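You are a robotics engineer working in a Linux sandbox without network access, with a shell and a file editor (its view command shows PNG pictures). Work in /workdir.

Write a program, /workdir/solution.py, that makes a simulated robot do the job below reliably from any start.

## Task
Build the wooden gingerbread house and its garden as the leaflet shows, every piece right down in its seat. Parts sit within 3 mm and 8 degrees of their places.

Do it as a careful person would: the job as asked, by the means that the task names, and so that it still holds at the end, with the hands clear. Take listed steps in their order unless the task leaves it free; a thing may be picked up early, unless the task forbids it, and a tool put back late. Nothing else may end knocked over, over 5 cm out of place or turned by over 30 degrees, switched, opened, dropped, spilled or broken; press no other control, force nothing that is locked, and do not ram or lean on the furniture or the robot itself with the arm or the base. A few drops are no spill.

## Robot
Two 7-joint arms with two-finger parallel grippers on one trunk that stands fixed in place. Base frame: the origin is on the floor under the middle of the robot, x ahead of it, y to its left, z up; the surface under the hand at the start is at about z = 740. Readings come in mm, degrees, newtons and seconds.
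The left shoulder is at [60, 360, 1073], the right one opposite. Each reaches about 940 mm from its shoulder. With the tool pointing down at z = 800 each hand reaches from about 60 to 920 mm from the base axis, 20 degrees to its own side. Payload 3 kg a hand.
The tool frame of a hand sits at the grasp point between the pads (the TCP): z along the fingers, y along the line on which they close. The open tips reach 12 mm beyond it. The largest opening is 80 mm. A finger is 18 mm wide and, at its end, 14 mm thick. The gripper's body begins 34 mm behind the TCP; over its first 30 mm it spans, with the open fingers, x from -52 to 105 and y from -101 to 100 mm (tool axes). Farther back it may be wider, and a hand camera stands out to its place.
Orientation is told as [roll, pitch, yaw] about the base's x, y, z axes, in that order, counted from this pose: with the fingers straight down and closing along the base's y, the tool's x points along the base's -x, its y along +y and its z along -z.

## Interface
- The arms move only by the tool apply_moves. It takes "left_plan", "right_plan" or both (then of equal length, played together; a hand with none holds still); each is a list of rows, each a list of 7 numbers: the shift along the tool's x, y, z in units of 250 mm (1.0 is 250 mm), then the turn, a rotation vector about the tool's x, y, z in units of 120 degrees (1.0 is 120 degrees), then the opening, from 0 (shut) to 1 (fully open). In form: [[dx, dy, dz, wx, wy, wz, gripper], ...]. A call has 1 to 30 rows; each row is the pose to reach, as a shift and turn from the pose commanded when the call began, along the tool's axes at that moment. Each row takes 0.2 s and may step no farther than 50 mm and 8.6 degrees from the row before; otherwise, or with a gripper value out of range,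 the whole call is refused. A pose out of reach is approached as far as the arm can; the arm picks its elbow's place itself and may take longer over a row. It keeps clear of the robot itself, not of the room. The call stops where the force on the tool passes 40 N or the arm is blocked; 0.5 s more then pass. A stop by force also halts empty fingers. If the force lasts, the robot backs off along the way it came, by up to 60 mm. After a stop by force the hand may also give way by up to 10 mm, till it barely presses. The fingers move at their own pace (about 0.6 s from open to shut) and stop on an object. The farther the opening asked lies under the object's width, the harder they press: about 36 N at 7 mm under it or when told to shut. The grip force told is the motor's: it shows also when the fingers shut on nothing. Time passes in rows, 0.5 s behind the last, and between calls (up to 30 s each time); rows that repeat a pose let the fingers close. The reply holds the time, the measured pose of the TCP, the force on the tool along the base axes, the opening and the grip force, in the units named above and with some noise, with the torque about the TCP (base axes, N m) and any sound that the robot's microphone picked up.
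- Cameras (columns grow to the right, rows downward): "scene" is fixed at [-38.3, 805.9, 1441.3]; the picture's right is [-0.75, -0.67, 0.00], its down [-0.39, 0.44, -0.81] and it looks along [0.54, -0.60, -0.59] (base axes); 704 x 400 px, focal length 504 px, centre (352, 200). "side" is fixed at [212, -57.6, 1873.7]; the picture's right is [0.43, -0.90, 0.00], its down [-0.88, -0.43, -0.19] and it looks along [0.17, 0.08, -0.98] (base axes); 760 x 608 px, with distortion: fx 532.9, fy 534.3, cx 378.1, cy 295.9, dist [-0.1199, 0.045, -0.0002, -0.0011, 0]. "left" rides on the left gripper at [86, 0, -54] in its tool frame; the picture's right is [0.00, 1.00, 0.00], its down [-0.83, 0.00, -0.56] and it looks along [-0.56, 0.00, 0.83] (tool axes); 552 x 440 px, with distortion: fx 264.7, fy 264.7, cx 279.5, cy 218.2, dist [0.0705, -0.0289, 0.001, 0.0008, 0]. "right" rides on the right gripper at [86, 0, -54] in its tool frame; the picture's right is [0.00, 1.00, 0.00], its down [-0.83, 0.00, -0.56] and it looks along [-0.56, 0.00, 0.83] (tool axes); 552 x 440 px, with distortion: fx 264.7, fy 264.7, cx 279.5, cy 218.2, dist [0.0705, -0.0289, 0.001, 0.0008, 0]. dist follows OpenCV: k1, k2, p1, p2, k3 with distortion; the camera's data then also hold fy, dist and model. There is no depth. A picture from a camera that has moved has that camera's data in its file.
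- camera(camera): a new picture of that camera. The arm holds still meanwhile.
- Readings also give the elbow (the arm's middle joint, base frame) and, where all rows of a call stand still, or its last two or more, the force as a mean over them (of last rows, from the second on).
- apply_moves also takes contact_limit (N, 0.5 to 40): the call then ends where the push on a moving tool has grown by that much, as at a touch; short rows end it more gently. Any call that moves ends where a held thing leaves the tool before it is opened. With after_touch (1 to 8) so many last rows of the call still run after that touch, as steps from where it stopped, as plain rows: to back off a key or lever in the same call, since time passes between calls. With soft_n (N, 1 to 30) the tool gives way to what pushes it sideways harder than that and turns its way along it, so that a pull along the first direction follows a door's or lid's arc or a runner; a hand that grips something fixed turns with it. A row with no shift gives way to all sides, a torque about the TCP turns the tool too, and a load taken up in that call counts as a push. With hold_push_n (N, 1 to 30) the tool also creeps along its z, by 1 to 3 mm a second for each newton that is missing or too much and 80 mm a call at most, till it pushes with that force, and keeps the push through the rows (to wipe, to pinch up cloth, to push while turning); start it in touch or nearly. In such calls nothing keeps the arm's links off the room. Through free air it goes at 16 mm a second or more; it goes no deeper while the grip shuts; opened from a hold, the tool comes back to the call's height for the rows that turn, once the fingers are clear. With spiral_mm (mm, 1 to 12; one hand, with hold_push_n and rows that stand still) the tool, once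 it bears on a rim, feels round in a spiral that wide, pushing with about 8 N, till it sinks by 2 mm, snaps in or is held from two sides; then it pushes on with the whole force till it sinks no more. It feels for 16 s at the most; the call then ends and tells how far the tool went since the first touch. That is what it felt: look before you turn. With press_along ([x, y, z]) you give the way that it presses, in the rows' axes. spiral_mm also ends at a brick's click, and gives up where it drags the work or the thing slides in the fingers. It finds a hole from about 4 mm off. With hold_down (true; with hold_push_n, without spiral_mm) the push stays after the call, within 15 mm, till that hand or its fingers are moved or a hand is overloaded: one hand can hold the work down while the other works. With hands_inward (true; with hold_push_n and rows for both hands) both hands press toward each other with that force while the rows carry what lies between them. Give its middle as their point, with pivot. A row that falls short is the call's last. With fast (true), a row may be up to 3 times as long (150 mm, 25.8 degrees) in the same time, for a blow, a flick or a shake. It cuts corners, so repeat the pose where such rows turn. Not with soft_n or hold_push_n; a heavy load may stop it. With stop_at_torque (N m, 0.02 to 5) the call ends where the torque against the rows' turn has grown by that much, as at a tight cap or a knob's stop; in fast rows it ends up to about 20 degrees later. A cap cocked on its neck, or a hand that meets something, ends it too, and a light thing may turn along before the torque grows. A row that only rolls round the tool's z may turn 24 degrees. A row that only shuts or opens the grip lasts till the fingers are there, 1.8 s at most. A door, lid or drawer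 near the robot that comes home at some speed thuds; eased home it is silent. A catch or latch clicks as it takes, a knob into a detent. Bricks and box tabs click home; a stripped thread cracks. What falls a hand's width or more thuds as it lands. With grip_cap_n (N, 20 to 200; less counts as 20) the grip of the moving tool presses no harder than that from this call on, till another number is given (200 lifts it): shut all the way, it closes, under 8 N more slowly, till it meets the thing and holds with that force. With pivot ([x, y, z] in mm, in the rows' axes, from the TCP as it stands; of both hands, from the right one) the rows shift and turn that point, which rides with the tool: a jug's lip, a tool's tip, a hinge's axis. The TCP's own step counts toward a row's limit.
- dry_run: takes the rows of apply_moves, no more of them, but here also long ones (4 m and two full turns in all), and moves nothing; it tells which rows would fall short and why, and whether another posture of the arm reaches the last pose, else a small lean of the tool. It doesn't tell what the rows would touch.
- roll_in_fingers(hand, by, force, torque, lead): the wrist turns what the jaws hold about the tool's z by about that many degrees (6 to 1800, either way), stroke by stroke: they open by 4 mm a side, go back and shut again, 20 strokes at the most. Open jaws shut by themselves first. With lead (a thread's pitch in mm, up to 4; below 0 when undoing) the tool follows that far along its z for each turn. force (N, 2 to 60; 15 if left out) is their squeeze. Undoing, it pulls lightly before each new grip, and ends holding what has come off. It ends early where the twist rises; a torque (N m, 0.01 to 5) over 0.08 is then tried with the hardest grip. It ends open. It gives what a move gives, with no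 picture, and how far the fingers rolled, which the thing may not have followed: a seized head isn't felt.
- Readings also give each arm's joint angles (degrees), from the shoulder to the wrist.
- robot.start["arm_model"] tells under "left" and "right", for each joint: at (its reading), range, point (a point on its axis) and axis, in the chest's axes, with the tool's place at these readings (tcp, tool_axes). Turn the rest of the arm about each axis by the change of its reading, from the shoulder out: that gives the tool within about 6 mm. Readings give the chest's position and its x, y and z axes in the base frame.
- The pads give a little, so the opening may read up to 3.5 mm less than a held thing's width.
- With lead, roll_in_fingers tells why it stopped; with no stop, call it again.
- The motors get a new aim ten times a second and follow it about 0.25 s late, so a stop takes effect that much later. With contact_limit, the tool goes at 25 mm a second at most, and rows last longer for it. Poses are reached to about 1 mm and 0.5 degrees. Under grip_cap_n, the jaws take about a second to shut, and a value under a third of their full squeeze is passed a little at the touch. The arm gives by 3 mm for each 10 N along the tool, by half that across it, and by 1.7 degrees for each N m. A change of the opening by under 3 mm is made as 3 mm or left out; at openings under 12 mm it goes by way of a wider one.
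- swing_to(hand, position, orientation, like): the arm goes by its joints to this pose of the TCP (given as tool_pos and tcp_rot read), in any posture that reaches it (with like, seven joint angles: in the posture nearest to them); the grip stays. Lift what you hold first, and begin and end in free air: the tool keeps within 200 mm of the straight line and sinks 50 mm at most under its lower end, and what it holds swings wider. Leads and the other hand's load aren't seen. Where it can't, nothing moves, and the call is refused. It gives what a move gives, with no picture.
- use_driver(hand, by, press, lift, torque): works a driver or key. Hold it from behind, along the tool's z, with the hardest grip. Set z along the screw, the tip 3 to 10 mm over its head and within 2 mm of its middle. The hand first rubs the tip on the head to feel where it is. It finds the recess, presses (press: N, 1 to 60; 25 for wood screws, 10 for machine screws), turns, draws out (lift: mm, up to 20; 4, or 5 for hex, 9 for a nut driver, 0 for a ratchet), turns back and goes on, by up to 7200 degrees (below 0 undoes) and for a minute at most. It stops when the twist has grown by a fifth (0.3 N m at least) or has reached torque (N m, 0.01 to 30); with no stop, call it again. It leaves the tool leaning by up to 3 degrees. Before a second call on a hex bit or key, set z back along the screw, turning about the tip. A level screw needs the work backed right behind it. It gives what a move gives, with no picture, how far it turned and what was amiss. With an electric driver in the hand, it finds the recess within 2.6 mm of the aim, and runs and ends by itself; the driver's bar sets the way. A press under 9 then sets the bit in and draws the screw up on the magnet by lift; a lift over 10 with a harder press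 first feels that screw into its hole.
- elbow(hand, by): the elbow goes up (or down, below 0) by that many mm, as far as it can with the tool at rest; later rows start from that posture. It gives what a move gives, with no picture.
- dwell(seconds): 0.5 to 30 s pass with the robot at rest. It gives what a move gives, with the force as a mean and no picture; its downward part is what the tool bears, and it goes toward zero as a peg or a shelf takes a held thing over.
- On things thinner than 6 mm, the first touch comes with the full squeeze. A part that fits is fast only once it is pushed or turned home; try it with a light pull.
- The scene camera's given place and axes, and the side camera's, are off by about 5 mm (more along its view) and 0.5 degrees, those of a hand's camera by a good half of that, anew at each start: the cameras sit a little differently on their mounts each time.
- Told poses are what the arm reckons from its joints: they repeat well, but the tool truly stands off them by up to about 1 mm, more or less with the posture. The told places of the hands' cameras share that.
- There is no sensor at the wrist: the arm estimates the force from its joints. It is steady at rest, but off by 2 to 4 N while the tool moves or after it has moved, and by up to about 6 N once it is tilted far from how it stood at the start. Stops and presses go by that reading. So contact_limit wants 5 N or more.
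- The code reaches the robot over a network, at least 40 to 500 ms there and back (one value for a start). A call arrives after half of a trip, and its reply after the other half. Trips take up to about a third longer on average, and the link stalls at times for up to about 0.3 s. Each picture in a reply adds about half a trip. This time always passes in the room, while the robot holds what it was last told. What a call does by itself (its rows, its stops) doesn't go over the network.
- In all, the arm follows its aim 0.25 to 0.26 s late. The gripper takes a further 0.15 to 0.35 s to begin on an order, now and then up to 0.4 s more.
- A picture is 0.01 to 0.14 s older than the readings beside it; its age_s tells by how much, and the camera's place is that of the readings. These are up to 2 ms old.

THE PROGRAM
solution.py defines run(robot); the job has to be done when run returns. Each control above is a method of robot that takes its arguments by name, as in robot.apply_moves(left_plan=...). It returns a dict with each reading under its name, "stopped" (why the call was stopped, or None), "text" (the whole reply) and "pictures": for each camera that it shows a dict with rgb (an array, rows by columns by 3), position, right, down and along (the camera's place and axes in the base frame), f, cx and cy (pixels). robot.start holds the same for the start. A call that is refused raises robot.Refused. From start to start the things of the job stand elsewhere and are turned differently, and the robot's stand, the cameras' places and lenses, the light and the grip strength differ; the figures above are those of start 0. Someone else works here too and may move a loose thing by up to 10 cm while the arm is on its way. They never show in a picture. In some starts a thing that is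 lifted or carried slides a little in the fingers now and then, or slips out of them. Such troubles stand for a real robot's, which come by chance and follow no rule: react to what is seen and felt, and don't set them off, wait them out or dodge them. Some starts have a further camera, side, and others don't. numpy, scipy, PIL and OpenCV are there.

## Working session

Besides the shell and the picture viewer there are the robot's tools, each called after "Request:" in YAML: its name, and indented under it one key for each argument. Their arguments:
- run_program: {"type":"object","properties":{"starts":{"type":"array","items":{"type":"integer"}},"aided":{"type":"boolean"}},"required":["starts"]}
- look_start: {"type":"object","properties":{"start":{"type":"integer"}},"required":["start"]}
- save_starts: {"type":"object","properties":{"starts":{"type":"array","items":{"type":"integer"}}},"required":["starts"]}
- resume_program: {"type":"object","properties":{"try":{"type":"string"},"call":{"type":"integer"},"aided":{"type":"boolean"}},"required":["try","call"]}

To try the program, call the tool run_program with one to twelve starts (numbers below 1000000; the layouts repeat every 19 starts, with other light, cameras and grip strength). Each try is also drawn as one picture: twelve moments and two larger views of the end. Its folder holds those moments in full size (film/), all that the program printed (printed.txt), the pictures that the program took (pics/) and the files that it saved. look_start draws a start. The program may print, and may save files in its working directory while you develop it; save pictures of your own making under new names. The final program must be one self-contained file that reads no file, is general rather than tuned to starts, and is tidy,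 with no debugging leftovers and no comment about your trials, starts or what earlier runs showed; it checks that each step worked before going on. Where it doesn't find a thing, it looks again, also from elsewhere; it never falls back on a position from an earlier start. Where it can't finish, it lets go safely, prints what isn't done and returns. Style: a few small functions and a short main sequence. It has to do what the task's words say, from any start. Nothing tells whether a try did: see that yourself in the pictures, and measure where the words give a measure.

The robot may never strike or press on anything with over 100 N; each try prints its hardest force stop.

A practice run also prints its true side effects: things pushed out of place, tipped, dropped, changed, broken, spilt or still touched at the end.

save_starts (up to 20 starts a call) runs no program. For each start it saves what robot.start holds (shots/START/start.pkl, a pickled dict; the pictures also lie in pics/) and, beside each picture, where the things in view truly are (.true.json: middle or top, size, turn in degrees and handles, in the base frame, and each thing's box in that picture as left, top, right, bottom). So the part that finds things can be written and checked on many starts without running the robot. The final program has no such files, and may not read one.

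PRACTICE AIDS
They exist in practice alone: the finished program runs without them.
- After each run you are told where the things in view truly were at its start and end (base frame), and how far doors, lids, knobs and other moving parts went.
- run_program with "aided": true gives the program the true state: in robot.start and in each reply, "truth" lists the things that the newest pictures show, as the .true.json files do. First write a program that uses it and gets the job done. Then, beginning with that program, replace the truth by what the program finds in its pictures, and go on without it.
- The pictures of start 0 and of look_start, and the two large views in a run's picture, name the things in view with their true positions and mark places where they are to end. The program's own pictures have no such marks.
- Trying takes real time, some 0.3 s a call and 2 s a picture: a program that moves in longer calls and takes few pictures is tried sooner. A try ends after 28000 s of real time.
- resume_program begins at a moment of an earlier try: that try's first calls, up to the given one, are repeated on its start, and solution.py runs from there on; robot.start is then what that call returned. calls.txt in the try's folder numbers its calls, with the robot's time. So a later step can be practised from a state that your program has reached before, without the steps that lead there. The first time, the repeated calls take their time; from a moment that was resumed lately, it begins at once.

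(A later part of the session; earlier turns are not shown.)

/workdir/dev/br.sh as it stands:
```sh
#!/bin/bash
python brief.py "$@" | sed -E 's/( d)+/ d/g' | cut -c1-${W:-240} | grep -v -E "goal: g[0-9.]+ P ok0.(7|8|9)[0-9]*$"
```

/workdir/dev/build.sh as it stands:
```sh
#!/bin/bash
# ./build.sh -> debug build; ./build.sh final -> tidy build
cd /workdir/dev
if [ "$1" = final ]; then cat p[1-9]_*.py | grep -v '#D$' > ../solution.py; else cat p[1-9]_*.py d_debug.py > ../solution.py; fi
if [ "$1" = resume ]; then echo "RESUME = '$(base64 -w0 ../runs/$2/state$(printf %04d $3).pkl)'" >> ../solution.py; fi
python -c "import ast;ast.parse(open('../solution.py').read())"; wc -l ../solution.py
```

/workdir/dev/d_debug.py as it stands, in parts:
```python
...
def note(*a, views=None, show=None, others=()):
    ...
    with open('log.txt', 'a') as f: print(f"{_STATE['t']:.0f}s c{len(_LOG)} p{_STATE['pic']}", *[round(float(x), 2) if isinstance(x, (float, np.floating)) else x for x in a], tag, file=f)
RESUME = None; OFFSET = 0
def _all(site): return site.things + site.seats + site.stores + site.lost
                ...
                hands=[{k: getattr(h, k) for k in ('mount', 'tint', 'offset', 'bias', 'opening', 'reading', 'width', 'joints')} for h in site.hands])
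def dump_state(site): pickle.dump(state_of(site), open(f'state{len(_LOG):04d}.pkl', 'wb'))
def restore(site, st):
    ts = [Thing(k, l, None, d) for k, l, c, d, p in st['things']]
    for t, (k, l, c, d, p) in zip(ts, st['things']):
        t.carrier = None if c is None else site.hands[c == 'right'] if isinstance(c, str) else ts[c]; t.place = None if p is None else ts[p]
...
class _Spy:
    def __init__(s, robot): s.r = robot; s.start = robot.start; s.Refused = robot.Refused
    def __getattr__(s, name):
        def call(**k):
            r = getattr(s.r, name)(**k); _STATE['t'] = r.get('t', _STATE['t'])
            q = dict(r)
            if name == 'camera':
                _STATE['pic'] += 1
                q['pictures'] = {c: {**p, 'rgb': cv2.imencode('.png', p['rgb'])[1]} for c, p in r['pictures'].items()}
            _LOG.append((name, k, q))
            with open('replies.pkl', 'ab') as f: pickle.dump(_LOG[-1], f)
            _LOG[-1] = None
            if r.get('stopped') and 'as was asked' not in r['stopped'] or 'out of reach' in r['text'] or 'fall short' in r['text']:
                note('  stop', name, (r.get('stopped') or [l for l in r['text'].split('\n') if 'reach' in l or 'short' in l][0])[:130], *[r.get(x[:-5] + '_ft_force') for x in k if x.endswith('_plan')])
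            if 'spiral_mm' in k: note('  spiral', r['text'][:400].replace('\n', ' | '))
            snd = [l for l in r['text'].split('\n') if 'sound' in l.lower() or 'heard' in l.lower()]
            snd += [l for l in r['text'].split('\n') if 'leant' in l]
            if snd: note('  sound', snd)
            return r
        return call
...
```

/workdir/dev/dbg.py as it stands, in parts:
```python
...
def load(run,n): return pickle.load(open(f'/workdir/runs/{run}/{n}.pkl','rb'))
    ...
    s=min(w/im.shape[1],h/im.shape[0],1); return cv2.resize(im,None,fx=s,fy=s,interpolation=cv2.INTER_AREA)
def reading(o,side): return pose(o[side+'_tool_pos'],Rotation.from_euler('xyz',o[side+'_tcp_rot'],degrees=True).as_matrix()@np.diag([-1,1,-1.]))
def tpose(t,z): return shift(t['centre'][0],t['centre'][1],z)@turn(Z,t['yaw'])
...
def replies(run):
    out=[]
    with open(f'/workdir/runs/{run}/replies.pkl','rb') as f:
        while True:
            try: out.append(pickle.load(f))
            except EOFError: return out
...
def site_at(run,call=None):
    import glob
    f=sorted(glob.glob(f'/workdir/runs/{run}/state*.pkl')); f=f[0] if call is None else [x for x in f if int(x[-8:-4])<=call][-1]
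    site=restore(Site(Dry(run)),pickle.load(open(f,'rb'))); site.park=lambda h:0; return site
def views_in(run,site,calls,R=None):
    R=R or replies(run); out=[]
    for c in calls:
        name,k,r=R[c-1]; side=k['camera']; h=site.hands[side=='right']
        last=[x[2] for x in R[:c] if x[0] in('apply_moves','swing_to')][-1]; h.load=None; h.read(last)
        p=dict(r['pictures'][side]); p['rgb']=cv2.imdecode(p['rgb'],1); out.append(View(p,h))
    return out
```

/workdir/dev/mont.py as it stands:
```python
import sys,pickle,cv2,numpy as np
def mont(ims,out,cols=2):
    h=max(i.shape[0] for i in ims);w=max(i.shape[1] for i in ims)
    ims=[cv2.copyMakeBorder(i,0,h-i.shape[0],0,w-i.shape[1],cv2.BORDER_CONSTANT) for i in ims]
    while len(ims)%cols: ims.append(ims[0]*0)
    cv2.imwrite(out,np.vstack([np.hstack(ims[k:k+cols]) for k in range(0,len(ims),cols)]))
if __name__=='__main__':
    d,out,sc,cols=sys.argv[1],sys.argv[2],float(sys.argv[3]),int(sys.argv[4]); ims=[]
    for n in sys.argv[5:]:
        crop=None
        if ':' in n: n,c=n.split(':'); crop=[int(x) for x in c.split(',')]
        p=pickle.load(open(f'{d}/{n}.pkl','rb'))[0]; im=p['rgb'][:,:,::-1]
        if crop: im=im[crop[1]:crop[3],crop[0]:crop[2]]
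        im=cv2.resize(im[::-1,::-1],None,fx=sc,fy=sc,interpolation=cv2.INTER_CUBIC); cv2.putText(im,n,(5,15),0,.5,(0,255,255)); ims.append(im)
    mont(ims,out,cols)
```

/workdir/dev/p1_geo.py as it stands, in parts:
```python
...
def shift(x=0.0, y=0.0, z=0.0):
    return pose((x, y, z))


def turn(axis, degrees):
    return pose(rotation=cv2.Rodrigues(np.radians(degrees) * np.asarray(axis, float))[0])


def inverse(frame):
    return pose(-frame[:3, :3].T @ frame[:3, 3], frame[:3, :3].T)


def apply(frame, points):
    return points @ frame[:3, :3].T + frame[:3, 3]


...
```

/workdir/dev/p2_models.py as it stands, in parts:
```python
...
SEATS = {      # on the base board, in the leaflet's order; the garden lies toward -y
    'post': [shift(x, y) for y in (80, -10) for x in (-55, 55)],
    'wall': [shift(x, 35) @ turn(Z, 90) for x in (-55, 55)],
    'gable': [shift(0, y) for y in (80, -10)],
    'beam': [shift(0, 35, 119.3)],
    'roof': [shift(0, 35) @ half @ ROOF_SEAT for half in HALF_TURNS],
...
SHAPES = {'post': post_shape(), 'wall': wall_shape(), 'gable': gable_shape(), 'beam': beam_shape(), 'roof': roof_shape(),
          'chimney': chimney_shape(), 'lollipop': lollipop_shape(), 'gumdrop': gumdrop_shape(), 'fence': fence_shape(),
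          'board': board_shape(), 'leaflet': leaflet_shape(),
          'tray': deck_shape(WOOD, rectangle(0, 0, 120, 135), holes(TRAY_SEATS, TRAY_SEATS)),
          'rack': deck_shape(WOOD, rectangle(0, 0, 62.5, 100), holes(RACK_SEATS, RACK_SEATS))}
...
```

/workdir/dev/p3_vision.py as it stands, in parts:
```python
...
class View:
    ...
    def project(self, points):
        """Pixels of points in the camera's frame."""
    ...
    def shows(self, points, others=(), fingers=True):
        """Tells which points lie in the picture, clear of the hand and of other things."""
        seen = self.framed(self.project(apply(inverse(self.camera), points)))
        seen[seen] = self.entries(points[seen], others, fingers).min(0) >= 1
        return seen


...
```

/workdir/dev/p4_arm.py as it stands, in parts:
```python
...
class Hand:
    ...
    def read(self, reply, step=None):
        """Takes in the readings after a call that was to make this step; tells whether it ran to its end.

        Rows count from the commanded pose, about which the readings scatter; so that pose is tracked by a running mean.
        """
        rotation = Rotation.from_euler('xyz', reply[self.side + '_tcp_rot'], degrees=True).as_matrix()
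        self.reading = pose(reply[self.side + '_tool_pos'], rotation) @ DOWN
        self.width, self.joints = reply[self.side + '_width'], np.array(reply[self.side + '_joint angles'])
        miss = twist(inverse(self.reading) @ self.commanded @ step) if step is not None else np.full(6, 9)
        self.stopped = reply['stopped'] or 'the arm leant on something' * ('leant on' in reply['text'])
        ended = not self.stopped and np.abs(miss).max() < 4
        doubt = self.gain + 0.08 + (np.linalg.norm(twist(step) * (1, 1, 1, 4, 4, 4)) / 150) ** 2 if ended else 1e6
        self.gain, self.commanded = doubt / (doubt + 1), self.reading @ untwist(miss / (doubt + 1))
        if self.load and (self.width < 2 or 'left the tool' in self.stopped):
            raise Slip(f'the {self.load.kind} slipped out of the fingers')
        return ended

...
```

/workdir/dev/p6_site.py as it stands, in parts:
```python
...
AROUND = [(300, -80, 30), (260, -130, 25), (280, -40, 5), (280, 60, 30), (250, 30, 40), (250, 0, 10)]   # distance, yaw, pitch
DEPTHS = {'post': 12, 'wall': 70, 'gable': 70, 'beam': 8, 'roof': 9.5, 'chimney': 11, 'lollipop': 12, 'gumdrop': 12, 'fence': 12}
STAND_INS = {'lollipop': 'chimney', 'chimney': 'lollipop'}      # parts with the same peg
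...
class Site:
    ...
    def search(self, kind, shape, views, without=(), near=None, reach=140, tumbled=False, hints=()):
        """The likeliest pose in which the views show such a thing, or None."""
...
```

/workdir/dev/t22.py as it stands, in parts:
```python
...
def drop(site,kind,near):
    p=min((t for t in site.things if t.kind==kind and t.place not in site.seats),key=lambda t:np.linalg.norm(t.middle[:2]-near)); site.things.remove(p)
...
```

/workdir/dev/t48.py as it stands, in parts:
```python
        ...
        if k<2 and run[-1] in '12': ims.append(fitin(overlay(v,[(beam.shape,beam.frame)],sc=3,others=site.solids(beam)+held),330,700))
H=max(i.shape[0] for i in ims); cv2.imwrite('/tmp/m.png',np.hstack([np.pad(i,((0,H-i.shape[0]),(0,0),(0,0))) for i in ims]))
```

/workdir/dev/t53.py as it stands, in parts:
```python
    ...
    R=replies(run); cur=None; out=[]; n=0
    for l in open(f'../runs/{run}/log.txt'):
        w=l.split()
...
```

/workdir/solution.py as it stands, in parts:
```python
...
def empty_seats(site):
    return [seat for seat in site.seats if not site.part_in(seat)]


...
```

View /workdir/runs/018_start20/film.png

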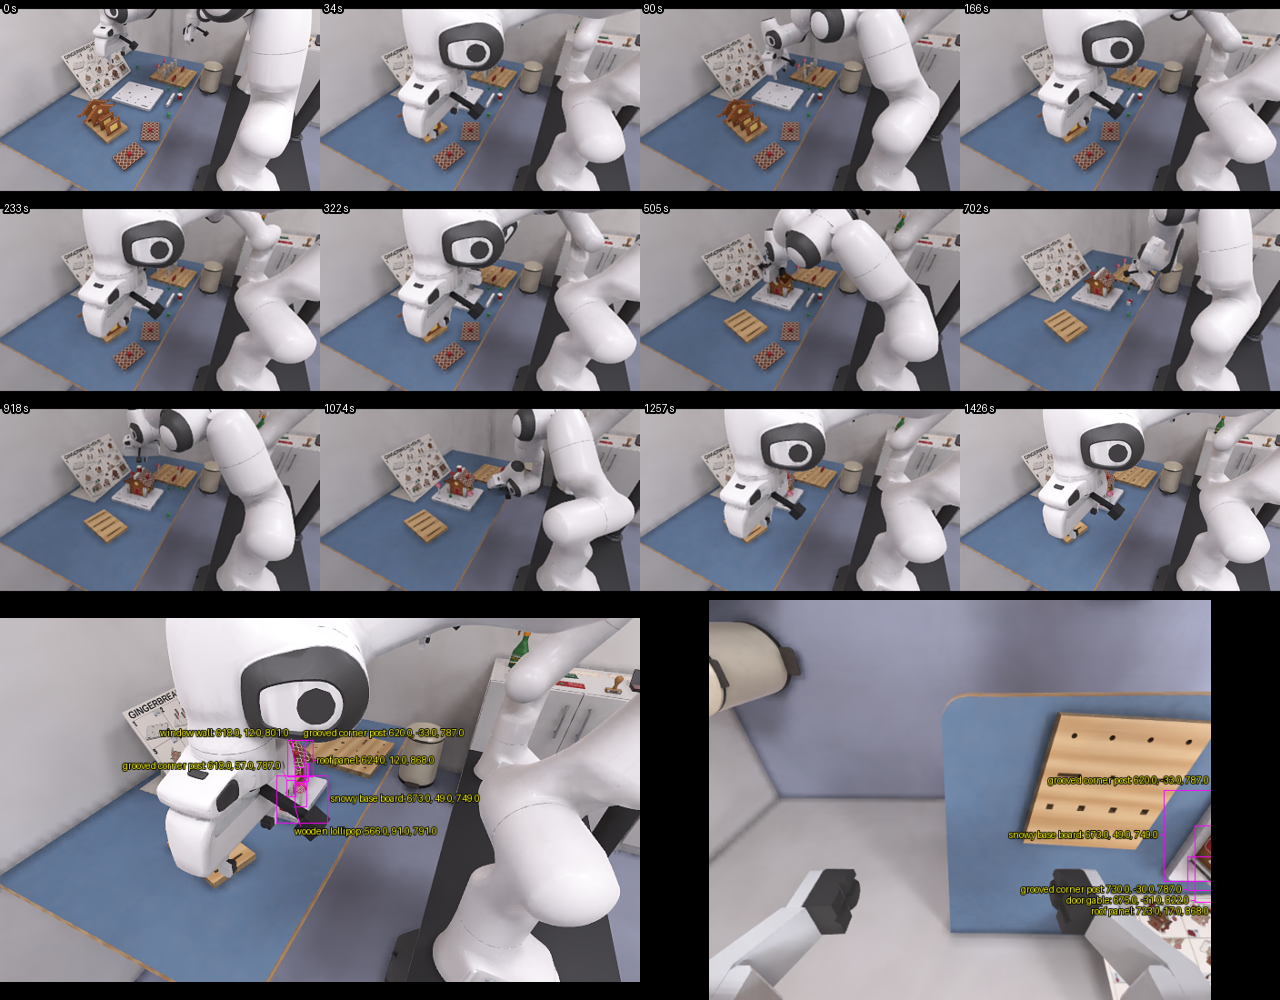

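```bash
cd /workdir/dev; cat > fin.py <<'E'
# montage of the last inspection pictures, cropped round the board
from dbg import *
rows=[]
for run in sys.argv[1:]:
    site=site_at(run,99999); R=replies(run); cams=[i+1 for i,r in enumerate(R) if r[0]=='camera'][-10:]
    V=views_in(run,site,cams,R); B=site.decks['board']; ims=[]
    garden=np.array([s.middle+8*Z for s in site.seats if s.kind in('gumdrop','fence','lollipop')])
    house=[(s.shape,s.frame) for s in site.seats if s.kind in('wall','gable','roof')]
    V.sort(key=lambda v:-v.shows(garden,house).sum())
    for v in V[:2]:
        px=v.project(apply(inverse(v.camera)@B.frame,np.r_[B.shape.corners,[[0,35,175]]])); lo=np.maximum(px.min(0)-5,0).astype(int); hi=(px.max(0)+5).astype(int)
        im=v.image[lo[1]:hi[1],lo[0]:hi[0],::-1].astype(np.uint8)[::-1,::-1]; s=min(380/im.shape[1],330/im.shape[0]); im=cv2.resize(im,None,fx=s,fy=s,interpolation=cv2.INTER_CUBIC)
        out=np.zeros((330,380,3),np.uint8); out[:im.shape[0],:im.shape[1]]=im[:330,:380]; cv2.putText(out,run[9:],(3,20),0,.7,(0,255,255),2); ims.append(out)
    rows.append(np.vstack(ims))
cv2.imwrite('/tmp/m.png',np.hstack(rows))
E
cat > chk.py <<'E'
# stdin: one line a start: name; board x y yaw; then x y z of 4 posts, 2 walls, 2 gables, beam, 2 roofs, chimney, 2 lollipops, gumdrop
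from dbg import *
kinds=['post']*4+['wall']*2+['gable']*2+['beam']+['roof']*2+['chimney']+['lollipop']*2+['gumdrop']
for l in sys.stdin:
    a=l.split(); n=np.array(a[1:],float); P=n[3:].reshape(-1,3); out=[]
    for d in np.linspace(-.5,.5,11):
        B=shift(n[0],n[1],758)@turn(Z,n[2]+d)
        out.append([min(np.linalg.norm(apply(B@s,SHAPES[k].middle)-p) for s in SEATS[k]) for k,p in zip(kinds,P)])
    e=min(out,key=lambda e:np.sum(np.square(e)[:4])+np.sum(np.square(e)[-3:])); print(a[0],np.round(e,1),'max',round(max(e),1))
E
export OMP_NUM_THREADS=1; python fin.py 018_start19 018_start20 018_start21 018_start23; python chk.py <<'E'
19 541 77 -86 616 138 787 624 29 787 526 132 787 534 22 787 571 135 801 579 25 801 530 77 822 620 84 822 575 80 883 580 31 868 571 130 868 575 80 908 488 180 791 503 -32 791 456 98 762
20 673 49 -179 730 -30 787 620 -33 787 728 60 787 618 57 787 729 14 801 618 12 801 675 -31 822 672 59 822 674 15 883 624 12 868 723 17 868 674 15 908 778 96 791 566 91 791 699 96 762
21 578 30 -90 658 85 787 658 -25 787 568 85 787 568 -25 787 614 85 801 613 -24 801 658 31 822 569 30 822 614 31 883 614 -19 869 613 80 869 614 31 908 533 136 791 533 -76 791 495 57 762
23 643 85 -88 721 143 787 725 33 787 631 140 787 635 30 787 676 142 801 680 31 801 723 88 822 633 85 822 678 87 884 677 136 868 679 37 868 677 86 908 594 190 791 601 -22 791 561 56 762
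E
```

```text
19 [0.8 1.3 1.3 1.2 1.1 1.  1.3 1.4 1.6 1.1 2.6 1.6 1.2 1.3 0.3] max 2.6
20 [0.4 0.7 0.4 0.7 1.4 1.1 0.3 0.8 1.6 1.8 2.1 1.6 1.2 1.1 0.7] max 2.1
21 [0.  0.  0.  0.  1.  1.  1.  1.  1.9 1.1 1.5 1.9 1.  1.  0.1] max 1.9
23 [0.4 0.4 0.4 0.3 0.9 0.3 0.4 0.4 0.9 1.7 1.3 1.6 1.3 1.2 0.7] max 1.7
```

View /tmp/m.png

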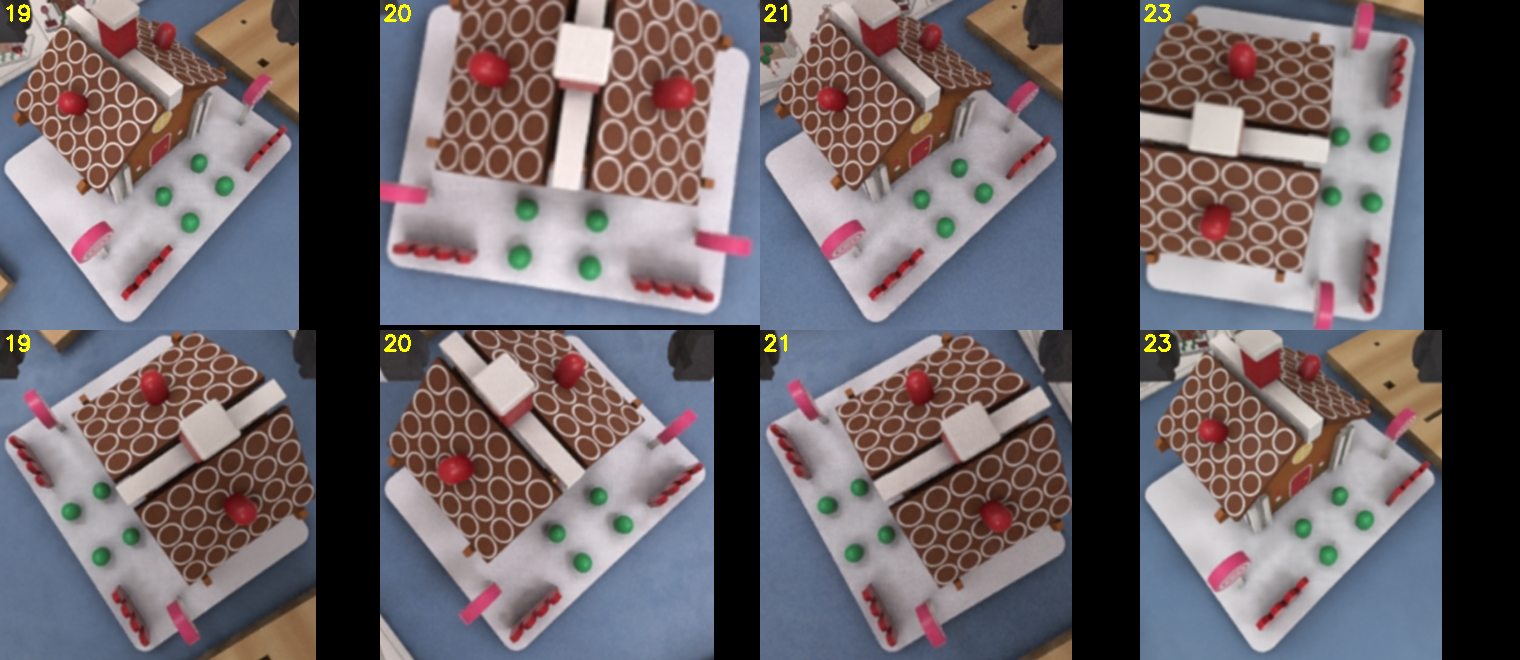

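```bash
cd /workdir/dev; cat > t56.py <<'E'
from dbg import *
import glob,re
for d in sorted(glob.glob('/workdir/runs/01[2-9]_start*'))+sorted(glob.glob('/workdir/runs/02*_start*')):
    run=os.path.basename(d)
    if not os.path.exists(d+'/log.txt'): continue
    L=open(d+'/log.txt').read().split('\n'); R=None; n=sum(' gripped ' in l for l in L); out=[]
    for i,l in enumerate(L):
        if 'slipped out' in l:
            R=R or replies(run); c=int(l.split()[1][1:]); g=[x for x in L[:i] if ' gripped ' in x]
            if not g: continue
            g=g[-1]; cg=int(g.split()[1][1:])
            side=[x[:-5] for x in R[c-1][1] if x.endswith('_plan')]
            if not side: continue
            a,b=(np.array(R[k-1][2][side[0]+'_tool_pos']) for k in (cg,c))
            s=[x for x in L[i:] if ' search ' in x][:2]
            m=s and re.search(r'array\(\[(.*?)\]\), (-?[\d.]+)',s[-1])
            out.append(f"{l.split()[5]} up{b[2]-a[2]:.0f} far{np.linalg.norm((b-a)[:2]):.0f}"+(f" ->z{m[1].split(',')[2].strip()} u{m[2]}" if m else ''))
    print(run,n,out)
E
OMP_NUM_THREADS=1 python t56.py
```

```text
012_start3 5 []
012_start5 25 ['roof up51 far0 ->z756. u1.0']
013_start10 17 []
013_start7 21 []
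013_start8 22 []
013_start9 24 ['beam up170 far21 ->z762. u-0.25']
015_start10 21 []
015_start11 20 []
015_start12 17 []
015_start13 20 []
016_start12 21 []
016_start14 15 []
016_start17 17 []
016_start3 21 []
017_start14 27 ['post up39 far0 ->z767. u0.0', 'gumdrop up70 far224 ->z749. u0.0', 'gumdrop up43 far513 ->z750. u0.0']
017_start15 20 []
017_start16 22 ['post up62 far118 ->z762. u-0.26']
017_start18 18 []
018_start19 23 ['gable up39 far0 ->z808. u1.0', 'chimney up41 far0 ->z751. u0.06']
018_start20 26 ['post up67 far201 ->z750. u-0.0', 'chimney up76 far47 ->z751. u0.06', 'lollipop up63 far96 ->z770. u0.19', 'fence up164 far161 ->z764. u1.0']
018_start21 21 []
018_start23 21 []
```

```bash
cd /workdir/dev; python - <<'E'
p='d_debug.py'; s=open(p).read()
s=s.replace("def dump_state(site): pickle","def dump_state(site):\n    _STATE['site'] = site\n    if STOP_AT and site.seats and empty_seats(site)[0].kind == STOP_AT: raise SystemError('practice ends here')\n    pickle")
s=s.replace("RESUME = None; OFFSET = 0","RESUME = None; OFFSET = 0; DROP = {}; STOP_AT = None; _RND = np.random.default_rng()")
s=s.replace("""            r = getattr(s.r, name)(**k); _STATE['t']""","""            r = s.drop(name, k) or getattr(s.r, name)(**k); _STATE['t']""")
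s=s.replace("""    def __getattr__(s, name):
        def call""","""    def drop(s, name, k):
        for h in _STATE['site'].hands if 'site' in _STATE and name == 'apply_moves' and len(k) == 1 else ():
            rows = k.get(h.side + '_plan')
            if not h.load: _STATE[h.side] = False
            if rows and h.load and len(rows) >= 8 and not _STATE.get(h.side):
                _STATE[h.side] = True
                if DROP.get(h.load.kind, 0) > 0 and _RND.random() < 0.7:
                    DROP[h.load.kind] -= 1; n = int(_RND.integers(1, len(rows) - 2))
                    rows = [row[:6] + [min(1, (h.width + 6) / 80) if i >= n - 2 else row[6]] for i, row in enumerate(rows[:n + 2])]
                    s.r.apply_moves(**{h.side + '_plan': rows}); r = s.r.apply_moves(**{h.side + '_plan': [[0.] * 7] * 3})
                    note('PRACTICE DROP', h.load.kind, n, r[h.side + '_tool_pos'])
                    return {**r, 'stopped': 'the held thing left the tool'}
    def __getattr__(s, name):
        def call""")
open(p,'w').write(s)
E
./build.sh; echo "DROP = {'wall': 2, 'gable': 2, 'roof': 2, 'beam': 1}; STOP_AT = 'chimney'" >> ../solution.py
```

```text
2111 ../solution.py
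```

Request:
run_program:
  starts: [5,6,7,8]
  aided: true

```text
start 5: the program ran to its end; ended at 1013 s after 539 calls; force stops 0; side effects: none; picture: runs/019_start5/film.png
truly, at the start (base frame, mm): snowy base board middle [525.0, 136.0, 749.0], turned 12.0 degrees; grooved corner post middle [478.0, -63.0, 787.0], turned -88.0 degrees; grooved corner post middle [479.0, -123.0, 787.0], turned -88.0 degrees; grooved corner post middle [481.0, -183.0, 787.0], turned -88.0 degrees; grooved corner post middle [483.0, -243.0, 787.0], turned -88.0 degrees; window wall middle [489.0, 409.0, 788.0], turned -98.0 degrees; window wall middle [538.0, 402.0, 788.0], turned -98.0 degrees; door gable middle [587.0, 394.0, 809.0], turned -98.0 degrees; door gable middle [637.0, 387.0, 809.0], turned -98.0 degrees; white ridge beam middle [285.0, 155.0, 753.0], turned 174.0 degrees; roof panel middle [313.0, 303.0, 756.0], turned 0.0 degrees; roof panel middle [442.0, 617.0, 756.0], turned -39.0 degrees; red chimney middle [448.0, -367.0, 763.0], turned 35.0 degrees; wooden lollipop middle [549.0, -101.0, 791.0], turned -88.0 degrees; wooden lollipop middle [552.0, -201.0, 791.0], turned -88.0 degrees; wooden gumdrop middle [617.0, -79.0, 756.0], turned -1.0 degrees
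truly, at the end (base frame, mm): snowy base board middle [525.0, 136.0, 749.0], turned 12.0 degrees; grooved corner post middle [455.0, 204.0, 787.0], turned -168.0 degrees; grooved corner post middle [563.0, 226.0, 787.0], turned 101.0 degrees; grooved corner post middle [473.0, 115.0, 787.0], turned -168.0 degrees; grooved corner post middle [581.0, 138.0, 787.0], turned 102.0 degrees; window wall middle [464.0, 159.0, 801.0], turned 102.0 degrees; window wall middle [572.0, 181.0, 801.0], turned -78.0 degrees; door gable middle [509.0, 215.0, 822.0], turned -168.0 degrees; door gable middle [528.0, 127.0, 822.0], turned -168.0 degrees; white ridge beam middle [519.0, 171.0, 883.0], turned -168.0 degrees; roof panel middle [470.0, 162.0, 868.0], turned 12.0 degrees; roof panel middle [567.0, 181.0, 868.0], turned -168.0 degrees; red chimney middle [448.0, -367.0, 763.0], turned 35.0 degrees; wooden lollipop middle [549.0, -101.0, 791.0], turned -88.0 degrees; wooden lollipop middle [552.0, -201.0, 791.0], turned -88.0 degrees; wooden gumdrop middle [617.0, -79.0, 756.0], turned -1.0 degrees
Trying again: the post slipped out of the fingers.
Trying again: the wall slipped out of the fingers.
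Trying again: the wall slipped out of the fingers.
Trying again: the roof slipped out of the fingers.
_run(_Spy(robot))
         ~~~~^^^^^^^^^^^^^
  File "solution.py", line 2019, in run
    build(site)
    ~~~~~^^^^^^
  File "solution.py", line 1985, in build
    work_on(site, seat)
    ~~~~~~~^^^^^^^^^^^^
  File "solution.py", line 1938, in work_on
    dump_state(site)  #D
    ~~~~~~~~~~^^^^^^
  File "solution.py", line 2059, in dump_state
    if STOP_AT and site.seats and empty_seats(site)[0].kind == STOP_AT: raise SystemError('practice ends here')
                                                                        ^^^^^^^^^^^^^^^^^^^^^^^^^^^^^^^^^^^^^^^
SystemError: practice ends here

start 6: the program ran to its end; ended at 2081 s after 1018 calls; force stops 1, the hardest at 44 N; side effects: none; picture: runs/019_start6/film.png
truly, at the start (base frame, mm): snowy base board middle [535.0, -92.0, 749.0], turned -88.0 degrees; grooved corner post middle [548.0, -275.0, 787.0], turned -90.0 degrees; grooved corner post middle [548.0, -335.0, 787.0], turned -90.0 degrees; grooved corner post middle [548.0, -395.0, 787.0], turned -90.0 degrees; grooved corner post middle [548.0, -455.0, 787.0], turned -90.0 degrees; window wall middle [515.0, 162.0, 788.0], turned -77.0 degrees; window wall middle [564.0, 173.0, 788.0], turned -77.0 degrees; door gable middle [613.0, 185.0, 809.0], turned -77.0 degrees; door gable middle [661.0, 196.0, 809.0], turned -77.0 degrees; white ridge beam middle [378.0, -166.0, 753.0], turned -155.0 degrees; roof panel middle [376.0, 140.0, 756.0], turned -90.0 degrees; roof panel middle [518.0, 386.0, 756.0], turned -135.0 degrees; red chimney middle [706.0, -87.0, 763.0], turned -50.0 degrees; wooden lollipop middle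 [618.0, -315.0, 791.0], turned -90.0 degrees; wooden lollipop middle [618.0, -415.0, 791.0], turned -90.0 degrees; wooden gumdrop middle [469.0, -526.0, 756.0], turned 8.0 degrees
truly, at the end (base frame, mm): snowy base board middle [535.0, -92.0, 749.0], turned -88.0 degrees; grooved corner post middle [614.0, -35.0, 787.0], turned 92.0 degrees; grooved corner post middle [617.0, -145.0, 787.0], turned -178.0 degrees; grooved corner post middle [527.0, -148.0, 787.0], turned -88.0 degrees; grooved corner post middle [524.0, -38.0, 787.0], turned -87.0 degrees; window wall middle [569.0, -36.0, 801.0], turned 2.0 degrees; window wall middle [573.0, -146.0, 801.0], turned 2.0 degrees; door gable middle [616.0, -90.0, 822.0], turned -88.0 degrees; door gable middle [526.0, -93.0, 822.0], turned -89.0 degrees; white ridge beam middle [571.0, -91.0, 883.0], turned -88.0 degrees; roof panel middle [573.0, -141.0, 868.0], turned 92.0 degrees; roof panel middle [570.0, -42.0, 868.0], turned -88.0 degrees; red chimney middle [478.0, -365.0, 770.0], turned -90.0 degrees; wooden lollipop middle [618.0, -315.0, 791.0], turned -90.0 degrees; wooden lollipop middle [618.0, -415.0, 791.0], turned -90.0 degrees; wooden gumdrop middle [469.0, -526.0, 756.0], turned 8.0 degrees
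Trying again: the post slipped out of the fingers.
Trying again: the post slipped out of the fingers.
Trying again: the wall slipped out of the fingers.
Trying again: the wall slipped out of the fingers.
Trying again: the gable slipped out of the fingers.
Trying again: the gable slipped out of the fingers.
Trying again: the gable is not where it was.
Trying again: the gable is not where it was.
Trying again: the gable is not where it was.
Trying again: the gable is not where it was.
Trying again: the gable is not where it was.
Trying again: the gable is not where it was.
Trying again: the gable is not where it was.
Trying again: the gable is not where it was.
Trying again: the gable is not where it was.
Trying again: the fingers missed the gable.
Trying again: the roof slipped out of the fingers.
Trying again: the roof slipped out of the fingers.
_run(_Spy(robot))
         ~~~~^^^^^^^^^^^^^
  File "solution.py", line 2019, in run
    build(site)
    ~~~~~^^^^^^
  File "solution.py", line 1985, in build
    work_on(site, seat)
    ~~~~~~~^^^^^^^^^^^^
  File "solution.py", line 1938, in work_on
    dump_state(site)  #D
    ~~~~~~~~~~^^^^^^
  File "solution.py", line 2059, in dump_state
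    if STOP_AT and site.seats and empty_seats(site)[0].kind == STOP_AT: raise SystemError('practice ends here')
                                                                        ^^^^^^^^^^^^^^^^^^^^^^^^^^^^^^^^^^^^^^^
SystemError: practice ends here

start 7: the program ran to its end; ended at 1463 s after 733 calls; force stops 8, the hardest at 55 N; side effects: none; picture: runs/019_start7/film.png
truly, at the start (base frame, mm): snowy base board middle [677.0, -24.0, 749.0], turned -92.0 degrees; grooved corner post middle [638.0, -271.0, 787.0], turned -93.0 degrees; grooved corner post middle [635.0, -331.0, 787.0], turned -93.0 degrees; grooved corner post middle [631.0, -391.0, 787.0], turned -93.0 degrees; grooved corner post middle [628.0, -451.0, 787.0], turned -93.0 degrees; window wall middle [595.0, 263.0, 788.0], turned -93.0 degrees; window wall middle [645.0, 261.0, 788.0], turned -93.0 degrees; door gable middle [695.0, 258.0, 809.0], turned -93.0 degrees; door gable middle [745.0, 256.0, 809.0], turned -93.0 degrees; white ridge beam middle [428.0, -231.0, 753.0], turned 179.0 degrees; roof panel middle [473.0, 228.0, 756.0], turned -103.0 degrees; roof panel middle [553.0, 420.0, 756.0], turned 144.0 degrees; red chimney middle [508.0, -8.0, 763.0], turned -180.0 degrees; wooden lollipop middle [706.0, -316.0, 791.0], turned -93.0 degrees; wooden lollipop middle [700.0, -415.0, 791.0], turned -93.0 degrees; wooden gumdrop middle [856.0, -403.0, 756.0], turned 72.0 degrees
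truly, at the end (base frame, mm): snowy base board middle [678.0, -29.0, 749.0], turned -92.0 degrees; grooved corner post middle [760.0, 24.0, 787.0], turned 88.0 degrees; grooved corner post middle [756.0, -86.0, 787.0], turned 179.0 degrees; grooved corner post middle [674.0, -454.0, 768.0], turned 87.0 degrees; grooved corner post middle [666.0, -83.0, 787.0], turned 88.0 degrees; window wall middle [715.0, 27.0, 801.0], turned 175.0 degrees; window wall middle [710.0, -85.0, 801.0], turned -2.0 degrees; door gable middle [672.0, 431.0, 748.0], turned 61.0 degrees; door gable middle [691.0, 257.0, 809.0], turned -93.0 degrees; white ridge beam middle [428.0, -231.0, 753.0], turned 179.0 degrees; roof panel middle [473.0, 228.0, 756.0], turned -104.0 degrees; roof panel middle [553.0, 419.0, 757.0], turned 144.0 degrees; red chimney middle [508.0, -8.0, 763.0], turned -180.0 degrees; wooden lollipop middle [706.0, -315.0, 791.0], turned -93.0 degrees; wooden lollipop middle [700.0, -415.0, 791.0], turned -93.0 degrees; wooden gumdrop middle [856.0, -403.0, 756.0], turned 72.0 degrees
Trying again: the wall slipped out of the fingers.
Trying again: the wall slipped out of the fingers.
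Trying again: the wall did not stay in its place.
Trying again: the gable slipped out of the fingers.
Trying again: the gable slipped out of the fingers.
Trying again: the fingers missed the gable.
Trying again: the gable is not where it was.
Trying again: the left hand was stopped on its way.
Trying again: the left hand was stopped on its way.
Trying again: the left hand was stopped on its way.
Trying again: the left hand was stopped on its way.
Trying again: the left hand was stopped on its way.
Trying again: the left hand was stopped on its way.
Trying again: the left hand was stopped on its way.
Trying again: the post does not go in.
Not done. Still to be seated: post, gable, gable, beam, roof, roof, chimney, lollipop, lollipop, gumdrop, gumdrop, gumdrop, gumdrop, fence, fence.

start 8: the program ran to its end; ended at 923 s after 500 calls; force stops 0; side effects: none; picture: runs/019_start8/film.png
truly, at the start (base frame, mm): snowy base board middle [601.0, 30.0, 749.0], turned -89.0 degrees; grooved corner post middle [631.0, -239.0, 787.0], turned -108.0 degrees; grooved corner post middle [612.0, -296.0, 787.0], turned -108.0 degrees; grooved corner post middle [593.0, -353.0, 787.0], turned -108.0 degrees; grooved corner post middle [574.0, -410.0, 787.0], turned -108.0 degrees; window wall middle [606.0, 339.0, 788.0], turned -94.0 degrees; window wall middle [656.0, 335.0, 788.0], turned -94.0 degrees; door gable middle [706.0, 332.0, 809.0], turned -94.0 degrees; door gable middle [756.0, 329.0, 809.0], turned -94.0 degrees; white ridge beam middle [409.0, 37.0, 753.0], turned -167.0 degrees; roof panel middle [466.0, 261.0, 756.0], turned 153.0 degrees; roof panel middle [501.0, 490.0, 756.0], turned -127.0 degrees; red chimney middle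 [624.0, -503.0, 751.0], turned -87.0 degrees; wooden lollipop middle [685.0, -299.0, 791.0], turned -108.0 degrees; wooden lollipop middle [653.0, -394.0, 791.0], turned -108.0 degrees; wooden gumdrop middle [443.0, -105.0, 756.0], turned -150.0 degrees
truly, at the end (base frame, mm): snowy base board middle [601.0, 30.0, 749.0], turned -89.0 degrees; grooved corner post middle [680.0, 87.0, 787.0], turned -89.0 degrees; grooved corner post middle [682.0, -24.0, 787.0], turned -89.0 degrees; grooved corner post middle [590.0, 85.0, 787.0], turned -89.0 degrees; grooved corner post middle [592.0, -25.0, 787.0], turned -180.0 degrees; window wall middle [635.0, 86.0, 801.0], turned 1.0 degrees; window wall middle [637.0, -24.0, 801.0], turned -180.0 degrees; door gable middle [681.0, 32.0, 822.0], turned -89.0 degrees; door gable middle [591.0, 30.0, 822.0], turned 91.0 degrees; white ridge beam middle [636.0, 31.0, 883.0], turned 91.0 degrees; roof panel middle [636.0, -18.0, 868.0], turned 91.0 degrees; roof panel middle [636.0, 81.0, 868.0], turned -89.0 degrees; red chimney middle [624.0, -503.0, 751.0], turned -87.0 degrees; wooden lollipop middle [685.0, -299.0, 791.0], turned -108.0 degrees; wooden lollipop middle [653.0, -394.0, 791.0], turned -108.0 degrees; wooden gumdrop middle [443.0, -105.0, 756.0], turned -150.0 degrees
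Trying again: the beam slipped out of the fingers.
Trying again: the roof slipped out of the fingers.
Trying again: the roof slipped out of the fingers.
_run(_Spy(robot))
         ~~~~^^^^^^^^^^^^^
  File "solution.py", line 2019, in run
    build(site)
    ~~~~~^^^^^^
  File "solution.py", line 1985, in build
    work_on(site, seat)
    ~~~~~~~^^^^^^^^^^^^
  File "solution.py", line 1938, in work_on
    dump_state(site)  #D
    ~~~~~~~~~~^^^^^^
  File "solution.py", line 2059, in dump_state
    if STOP_AT and site.seats and empty_seats(site)[0].kind == STOP_AT: raise SystemError('practice ends here')
                                                                        ^^^^^^^^^^^^^^^^^^^^^^^^^^^^^^^^^^^^^^^
SystemError: practice ends here
```

```bash
cd /workdir/dev; ./build.sh; W=520 ./br.sh 019_start5 019_start6 019_start7 019_start8
```

```text
2111 ../solution.py
== 019_start5
c48 post l c0.0 w20 goal: g19.6 [c60 apply_moves stopped in row 14 (left hand): the held thing left the too] !!c60 the post slipped out of the fingers S(post [456,265,750] z-0.0 1.5 #27) S(post [456,265,751] z-0.0 1.63 #28)
c85 post r c14.3 w20 spot: g19.2
c107 post r c6.4 w20 goal: g19.2 x F12.58 x F12.68 @ F0.85 ok0.74
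c197 post l c0.0 w20 goal: g19.6 x F7.7 ok0.87
c224 wall l c6.2 w6 goal: g5.2 [c238 apply_moves the held thing left the tool [0.1, -0.3, -0.3]] !!c238 the wall slipped out of the fingers S(wall [399,245,755] z0.07 1.11 #98) S(wall [399,245,755] z0.06 1.19 #99)
c265 wall r c23.8 w79 hand: g77.7 [c280 apply_moves the held thing left the tool [0.4, -0.5, -0.8]] !!c280 the wall slipped out of the fingers S(wall [455,177,795] z-0.01 1.1 #113) S(wall [455,177,795] z-0.0 1.08 #114)
c419 beam r c0.0 w14 goal: g13.6 x F-0.84 ok0.92 d
c448 roof r c3.8 w18 goal: g16.4 [c461 apply_moves the held thing left the tool [1.5, -0.7, -0.2]] !!c461 the roof slipped out of the fingers S(roof [313,303,756] z1.0 1.24 #180) S(roof [313,303,757] z1.0 1.26 #181)
1013s c536 p141 Traceback (most recent call last):

if STOP_AT and site.seats and empty_seats(site)[0].kind == STOP_AT: raise SystemError('practice ends here')

SystemError: practice ends here

1013s c536 p141 END cpu 277.74 wall 1123.09 rss 281
== 019_start6
c51 chimney r c0.3 w24 hole: g23.4 P ok0.78
c75 post r c0.0 w20 goal: g19.8 M[0,0,13,0,0,0]
c92 post r c0.0 w20 goal: P ok0.87
c107 post r c0.0 w20 goal: g19.8 M[0,0,19,0,0,0]
c125 post r c0.0 w20 goal: P ok0.86
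c138 post r c0.0 w20 goal: g19.8 [c150 apply_moves stopped in row 11 (right hand): the held thing left the to] !!c150 the post slipped out of the fingers S(post [565,-304,800] z1.0 1.03 #73) S(post [565,-305,800] z1.0 0.86 #74)
c174 post r c0.0 w20 goal: g19.8 [c188 apply_moves stopped in row 7 (right hand): the held thing left the too] !!c188 the post slipped out of the fingers S(post [495,-89,769] z-0.0 0.9 #85) S(post [495,-89,769] z0.0 0.93 #86)
c270 wall l c6.2 w6 goal: g5.5 [c282 apply_moves the held thing left the tool [-0.5, 1.6, 0.3]] !!c282 the wall slipped out of the fingers S(wall [540,87,762] z-0.0 1.09 #120) S(wall [540,87,762] z-0.0 1.24 #121)
c303 wall r c25.4 w79 hole: g77.7 [c318 apply_moves the held thing left the tool [-0.1, 0.4, 0.2]] !!c318 the wall slipped out of the fingers S(wall [526,73,762] z-0.0 1.14 #134) S(wall [526,73,762] z-0.0 1.2 #135)
c346 wall r c17.4 w79 hand: g77.7 g5.5
c380 wall l c0.0 w6 goal: P ok0.8
c424 gable l c0.0 w6 goal: g5.6 [c436 apply_moves the held thing left the tool [0.4, 1.2, 1.4]] !!c436 the gable slipped out of the fingers S(gable [648,45,813] z0.52 0.75 #173) S(gable [648,46,813] z0.52 0.76 #174)
c463 gable r c2.3 w6 goal: g5.6 [c475 apply_moves the held thing left the tool [0.8, 1.3, 0.1]] !!c475 the gable slipped out of the fingers S(gable [684,73,791] z0.76 0.98 #183) S(gable [685,74,790] z0.77 0.91 #184)
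c526 gable l c0.0 w6 goal: !!c531 the gable is not where it was S(gable [667,198,808] z1.0 0.79 #201) S(gable [667,198,808] z1.0 0.78 #202)
c557 gable l c0.0 w6 goal: !!c562 the gable is not where it was S(gable [667,197,808] z1.0 0.76 #208) S(gable [667,197,808] z1.0 0.8 #209)
c588 gable l c0.0 w6 goal: !!c593 the gable is not where it was S(gable [667,197,808] z1.0 0.78 #217) S(gable [667,198,809] z1.0 0.77 #218)
c619 gable l c0.0 w6 goal: !!c624 the gable is not where it was S(gable [667,198,808] z1.0 0.77 #226) S(gable [667,198,808] z1.0 0.78 #227)
c650 gable l c0.0 w6 goal: !!c655 the gable is not where it was S(gable [667,198,808] z1.0 0.79 #235) S(gable [667,198,808] z1.0 0.78 #236)
c681 gable l c0.0 w6 goal: !!c686 the gable is not where it was S(gable [667,197,808] z1.0 0.78 #242) S(gable [667,198,808] z1.0 0.79 #243)
c712 gable l c0.0 w6 goal: !!c717 the gable is not where it was S(gable [666,199,806] z1.0 0.46 #251) S(gable [667,198,808] z1.0 0.79 #252)
c743 gable l c0.0 w6 goal: !!c748 the gable is not where it was S(gable [667,198,808] z1.0 0.79 #258) S(gable [667,198,808] z1.0 0.78 #259)
c774 gable l c0.0 w6 goal: !!c779 the gable is not where it was S(gable [667,198,808] z1.0 0.77 #265) S(gable [667,198,808] z1.0 0.78 #266)
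c805 gable l c0.0 w6 goal: [c813 apply_moves stopped in row 6 (left hand): the force on the tool passed] !!c814 the fingers missed the gable
c841 beam l c0.0 w14 goal: g13.7 x F6.61 P ok0.94
c874 roof l c2.7 w18 goal: S(roof [377,196,756] z1.0 1.01 #304)
c885 roof r c2.7 w18 goal: g16.8 [c899 apply_moves the held thing left the tool [-0.6, 0.3, -0.6]] !!c899 the roof slipped out of the fingers S(roof [412,164,756] z1.0 1.22 #312) S(roof [412,164,756] z1.0 1.19 #313)
c927 roof l c2.7 w18 goal: g16.8 [c940 apply_moves the held thing left the tool [1.3, -0.4, 0.7]] !!c940 the roof slipped out of the fingers S(roof [706,95,762] z0.99 0.93 #320) S(roof [706,95,762] z0.99 0.89 #321)
c958 roof l c2.7 w18 goal: g16.8 M[0,0,1,-1,0,-4] P ok0.93
2080s c1012 p334 Traceback (most recent call last):

if STOP_AT and site.seats and empty_seats(site)[0].kind == STOP_AT: raise SystemError('practice ends here')

SystemError: practice ends here

2080s c1012 p334 END cpu 532.01 wall 1939.91 rss 284
== 019_start7
c151 wall l c6.2 w6 goal: g5.6 [c163 apply_moves the held thing left the tool [-0.4, -1.1, -0.8]] !!c163 the wall slipped out of the fingers S(wall [619,263,792] z0.79 0.75 #77) S(wall [619,262,792] z0.79 0.76 #78)
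c184 wall r c20.0 w79 hole: g78.4 [c199 apply_moves the held thing left the tool [-1.0, -1.0, 3.2]] !!c199 the wall slipped out of the fingers S(wall [540,270,759] z-0.11 1.05 #89) S(wall [541,270,759] z-0.1 1.06 #90) S(wall [622,270,802] z1.0 1.07 #97) S(wall [622,270,802] z1.0 1.04 #98)
c246 wall r c18.5 w79 hand: g78.0 g5.6
c280 wall l c0.0 w6 goal: x F50.38 M[10,0,-3,0,0,0]
c294 wall l c0.0 w6 goal: M[10,0,4,0,0,0]
c299 wall l c0.0 w6 goal: x F17.42 ok0.33/5 !!c321 the wall did not stay in its place S(wall [710,31,841] z0.72 0.84 #132) S(wall [710,31,842] z0.72 0.78 #133)
c394 gable l c0.1 w6 goal: g5.9 [c406 apply_moves the held thing left the tool [1.4, 1.8, -0.5]] !!c406 the gable slipped out of the fingers S(gable [641,241,762] z0.01 1.17 #161) S(gable [641,241,762] z0.01 1.19 #162)
c427 gable l c13.4 w22 hand: g17.5 M[-6,-1,-2,0,16,-8]
c440 gable l c9.8 w22 hand: [c441 apply_moves the held thing left the tool [1.0, 2.4, -1.9]] !!c441 the gable slipped out of the fingers S(gable [705,112,759] z-0.26 1.14 #172) S(gable [704,111,760] z-0.25 1.18 #173)
c462 gable l c11.7 w22 spot: g0.0 !!c473 the fingers missed the gable
c475 gable l c0.0 w6 hole: g5.9 P ok0.86
c500 gable l c22.1 w22 hand: S(gable [710,120,743] z0.0 0.0 #190) !!c503 the gable is not where it was S(gable [719,124,757] z-0.2 1.2 #197) S(gable [718,124,756] z-0.2 1.23 #198)
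c525 post l c1.9 w20 goal: g19.9 !!c538 the left hand was stopped on its way
c540 post l c0.7 w20 goal: !!c542 the left hand was stopped on its way
c544 post l c0.7 w20 goal: M[-8,0,-15,0,0,0] [c548 apply_moves stopped in row 3 (left hand): the force on the tool passed] M[-2,0,-4,0,0,0]
c550 post l c8.6 w20 goal: [c552 apply_moves stopped in row 6 (left hand): the force on the tool passed] !!c552 the left hand was stopped on its way
c554 post l c8.6 w20 goal: [c556 apply_moves stopped in row 6 (left hand): the force on the tool passed] !!c556 the left hand was stopped on its way
c558 post l c8.6 w20 goal: [c560 apply_moves stopped in row 6 (left hand): the force on the tool passed] !!c560 the left hand was stopped on its way
c562 post l c8.6 w20 goal: [c564 apply_moves stopped in row 6 (left hand): the force on the tool passed] !!c564 the left hand was stopped on its way
c566 post l c8.6 w20 goal: [c568 apply_moves stopped in row 6 (left hand): the force on the tool passed] !!c568 the left hand was stopped on its way
c570 post l c8.6 w20 goal: x F11.9 x F11.61 F11.41 x F10.83 F11.02 x F11.09 F10.49 !!c604 the post does not go in
c606 post l c15.7 w20 hole: x F10.94 x [c622 apply_moves left hand out of reach, approached as far as the arm can: ] F11. [c623 apply_moves left hand out of reach, approached as far as the arm can: ] F9.19 M[0,0,-3,0,18,0]
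c627 post l c14.0 w20 hole: x F11.44 P ok0.81
c648 gable l c7.3 w18 R spot: g14.7 S(gable [671,431,745] z0.0 0.63 #236)
c670 post r c1.1 w20 goal: g19.9 M[-1,0,-16,0,0,0] [c685 apply_moves stopped in row 3 (right hand): the force on the tool passe] M[-1,0,-5,0,0,0]
c687 post r c11.4 w20 hole: P ok0.79
c701 post r c1.1 w20 goal: g19.9 [c716 apply_moves stopped in row 3 (right hand): the force on the tool passe] M[1,0,-13,0,0,0]
c718 post r c0.1 w20 hole: M[-2,0,-11,0,0,0]
1463s c729 p186 END cpu 387.43 wall 1737.59 rss 268
== 019_start8
c251 beam l c0.0 w14 goal: g13.6 [c264 apply_moves the held thing left the tool [1.2, 1.0, -2.5]] !!c264 the beam slipped out of the fingers S(beam [438,85,753] z-1.0 1.52 #119) S(beam [438,85,753] z-1.0 1.77 #120)
c285 beam r c13.8 w14 hand: g13.4 g13.7
c319 beam l c0.0 w14 goal: x F0.85 ok0.88
c332 roof l c2.7 w18 goal: g16.7 [c347 apply_moves the held thing left the tool [1.0, 1.1, -1.6]] !!c347 the roof slipped out of the fingers S(roof [628,125,806] z-0.29 0.31 #144) S(roof [633,173,755] z-0.89 0.4 #145) S(roof [635,189,761] z0.97 1.04 #146)
c358 roof l c2.8 w18 goal: g16.7 [c371 apply_moves the held thing left the tool [-0.5, 1.6, -1.2]] !!c371 the roof slipped out of the fingers S(roof [637,157,756] z1.0 0.33 #152) S(roof [808,-163,810] z-0.11 0.35 #154) S(roof [794,-145,755] z-0.89 -0.0 #155) S(roof [640,175,766] z0.97 0.78 #157) S(roof [640,174,765] z0.97 1.02 #158)
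c418 beam l c0.0 w14 goal: g13.7 x F-0.84 ok0.87
923s c497 p132 Traceback (most recent call last):

if STOP_AT and site.seats and empty_seats(site)[0].kind == STOP_AT: raise SystemError('practice ends here')

SystemError: practice ends here

923s c497 p132 END cpu 279.28 wall 1095.53 rss 286
```

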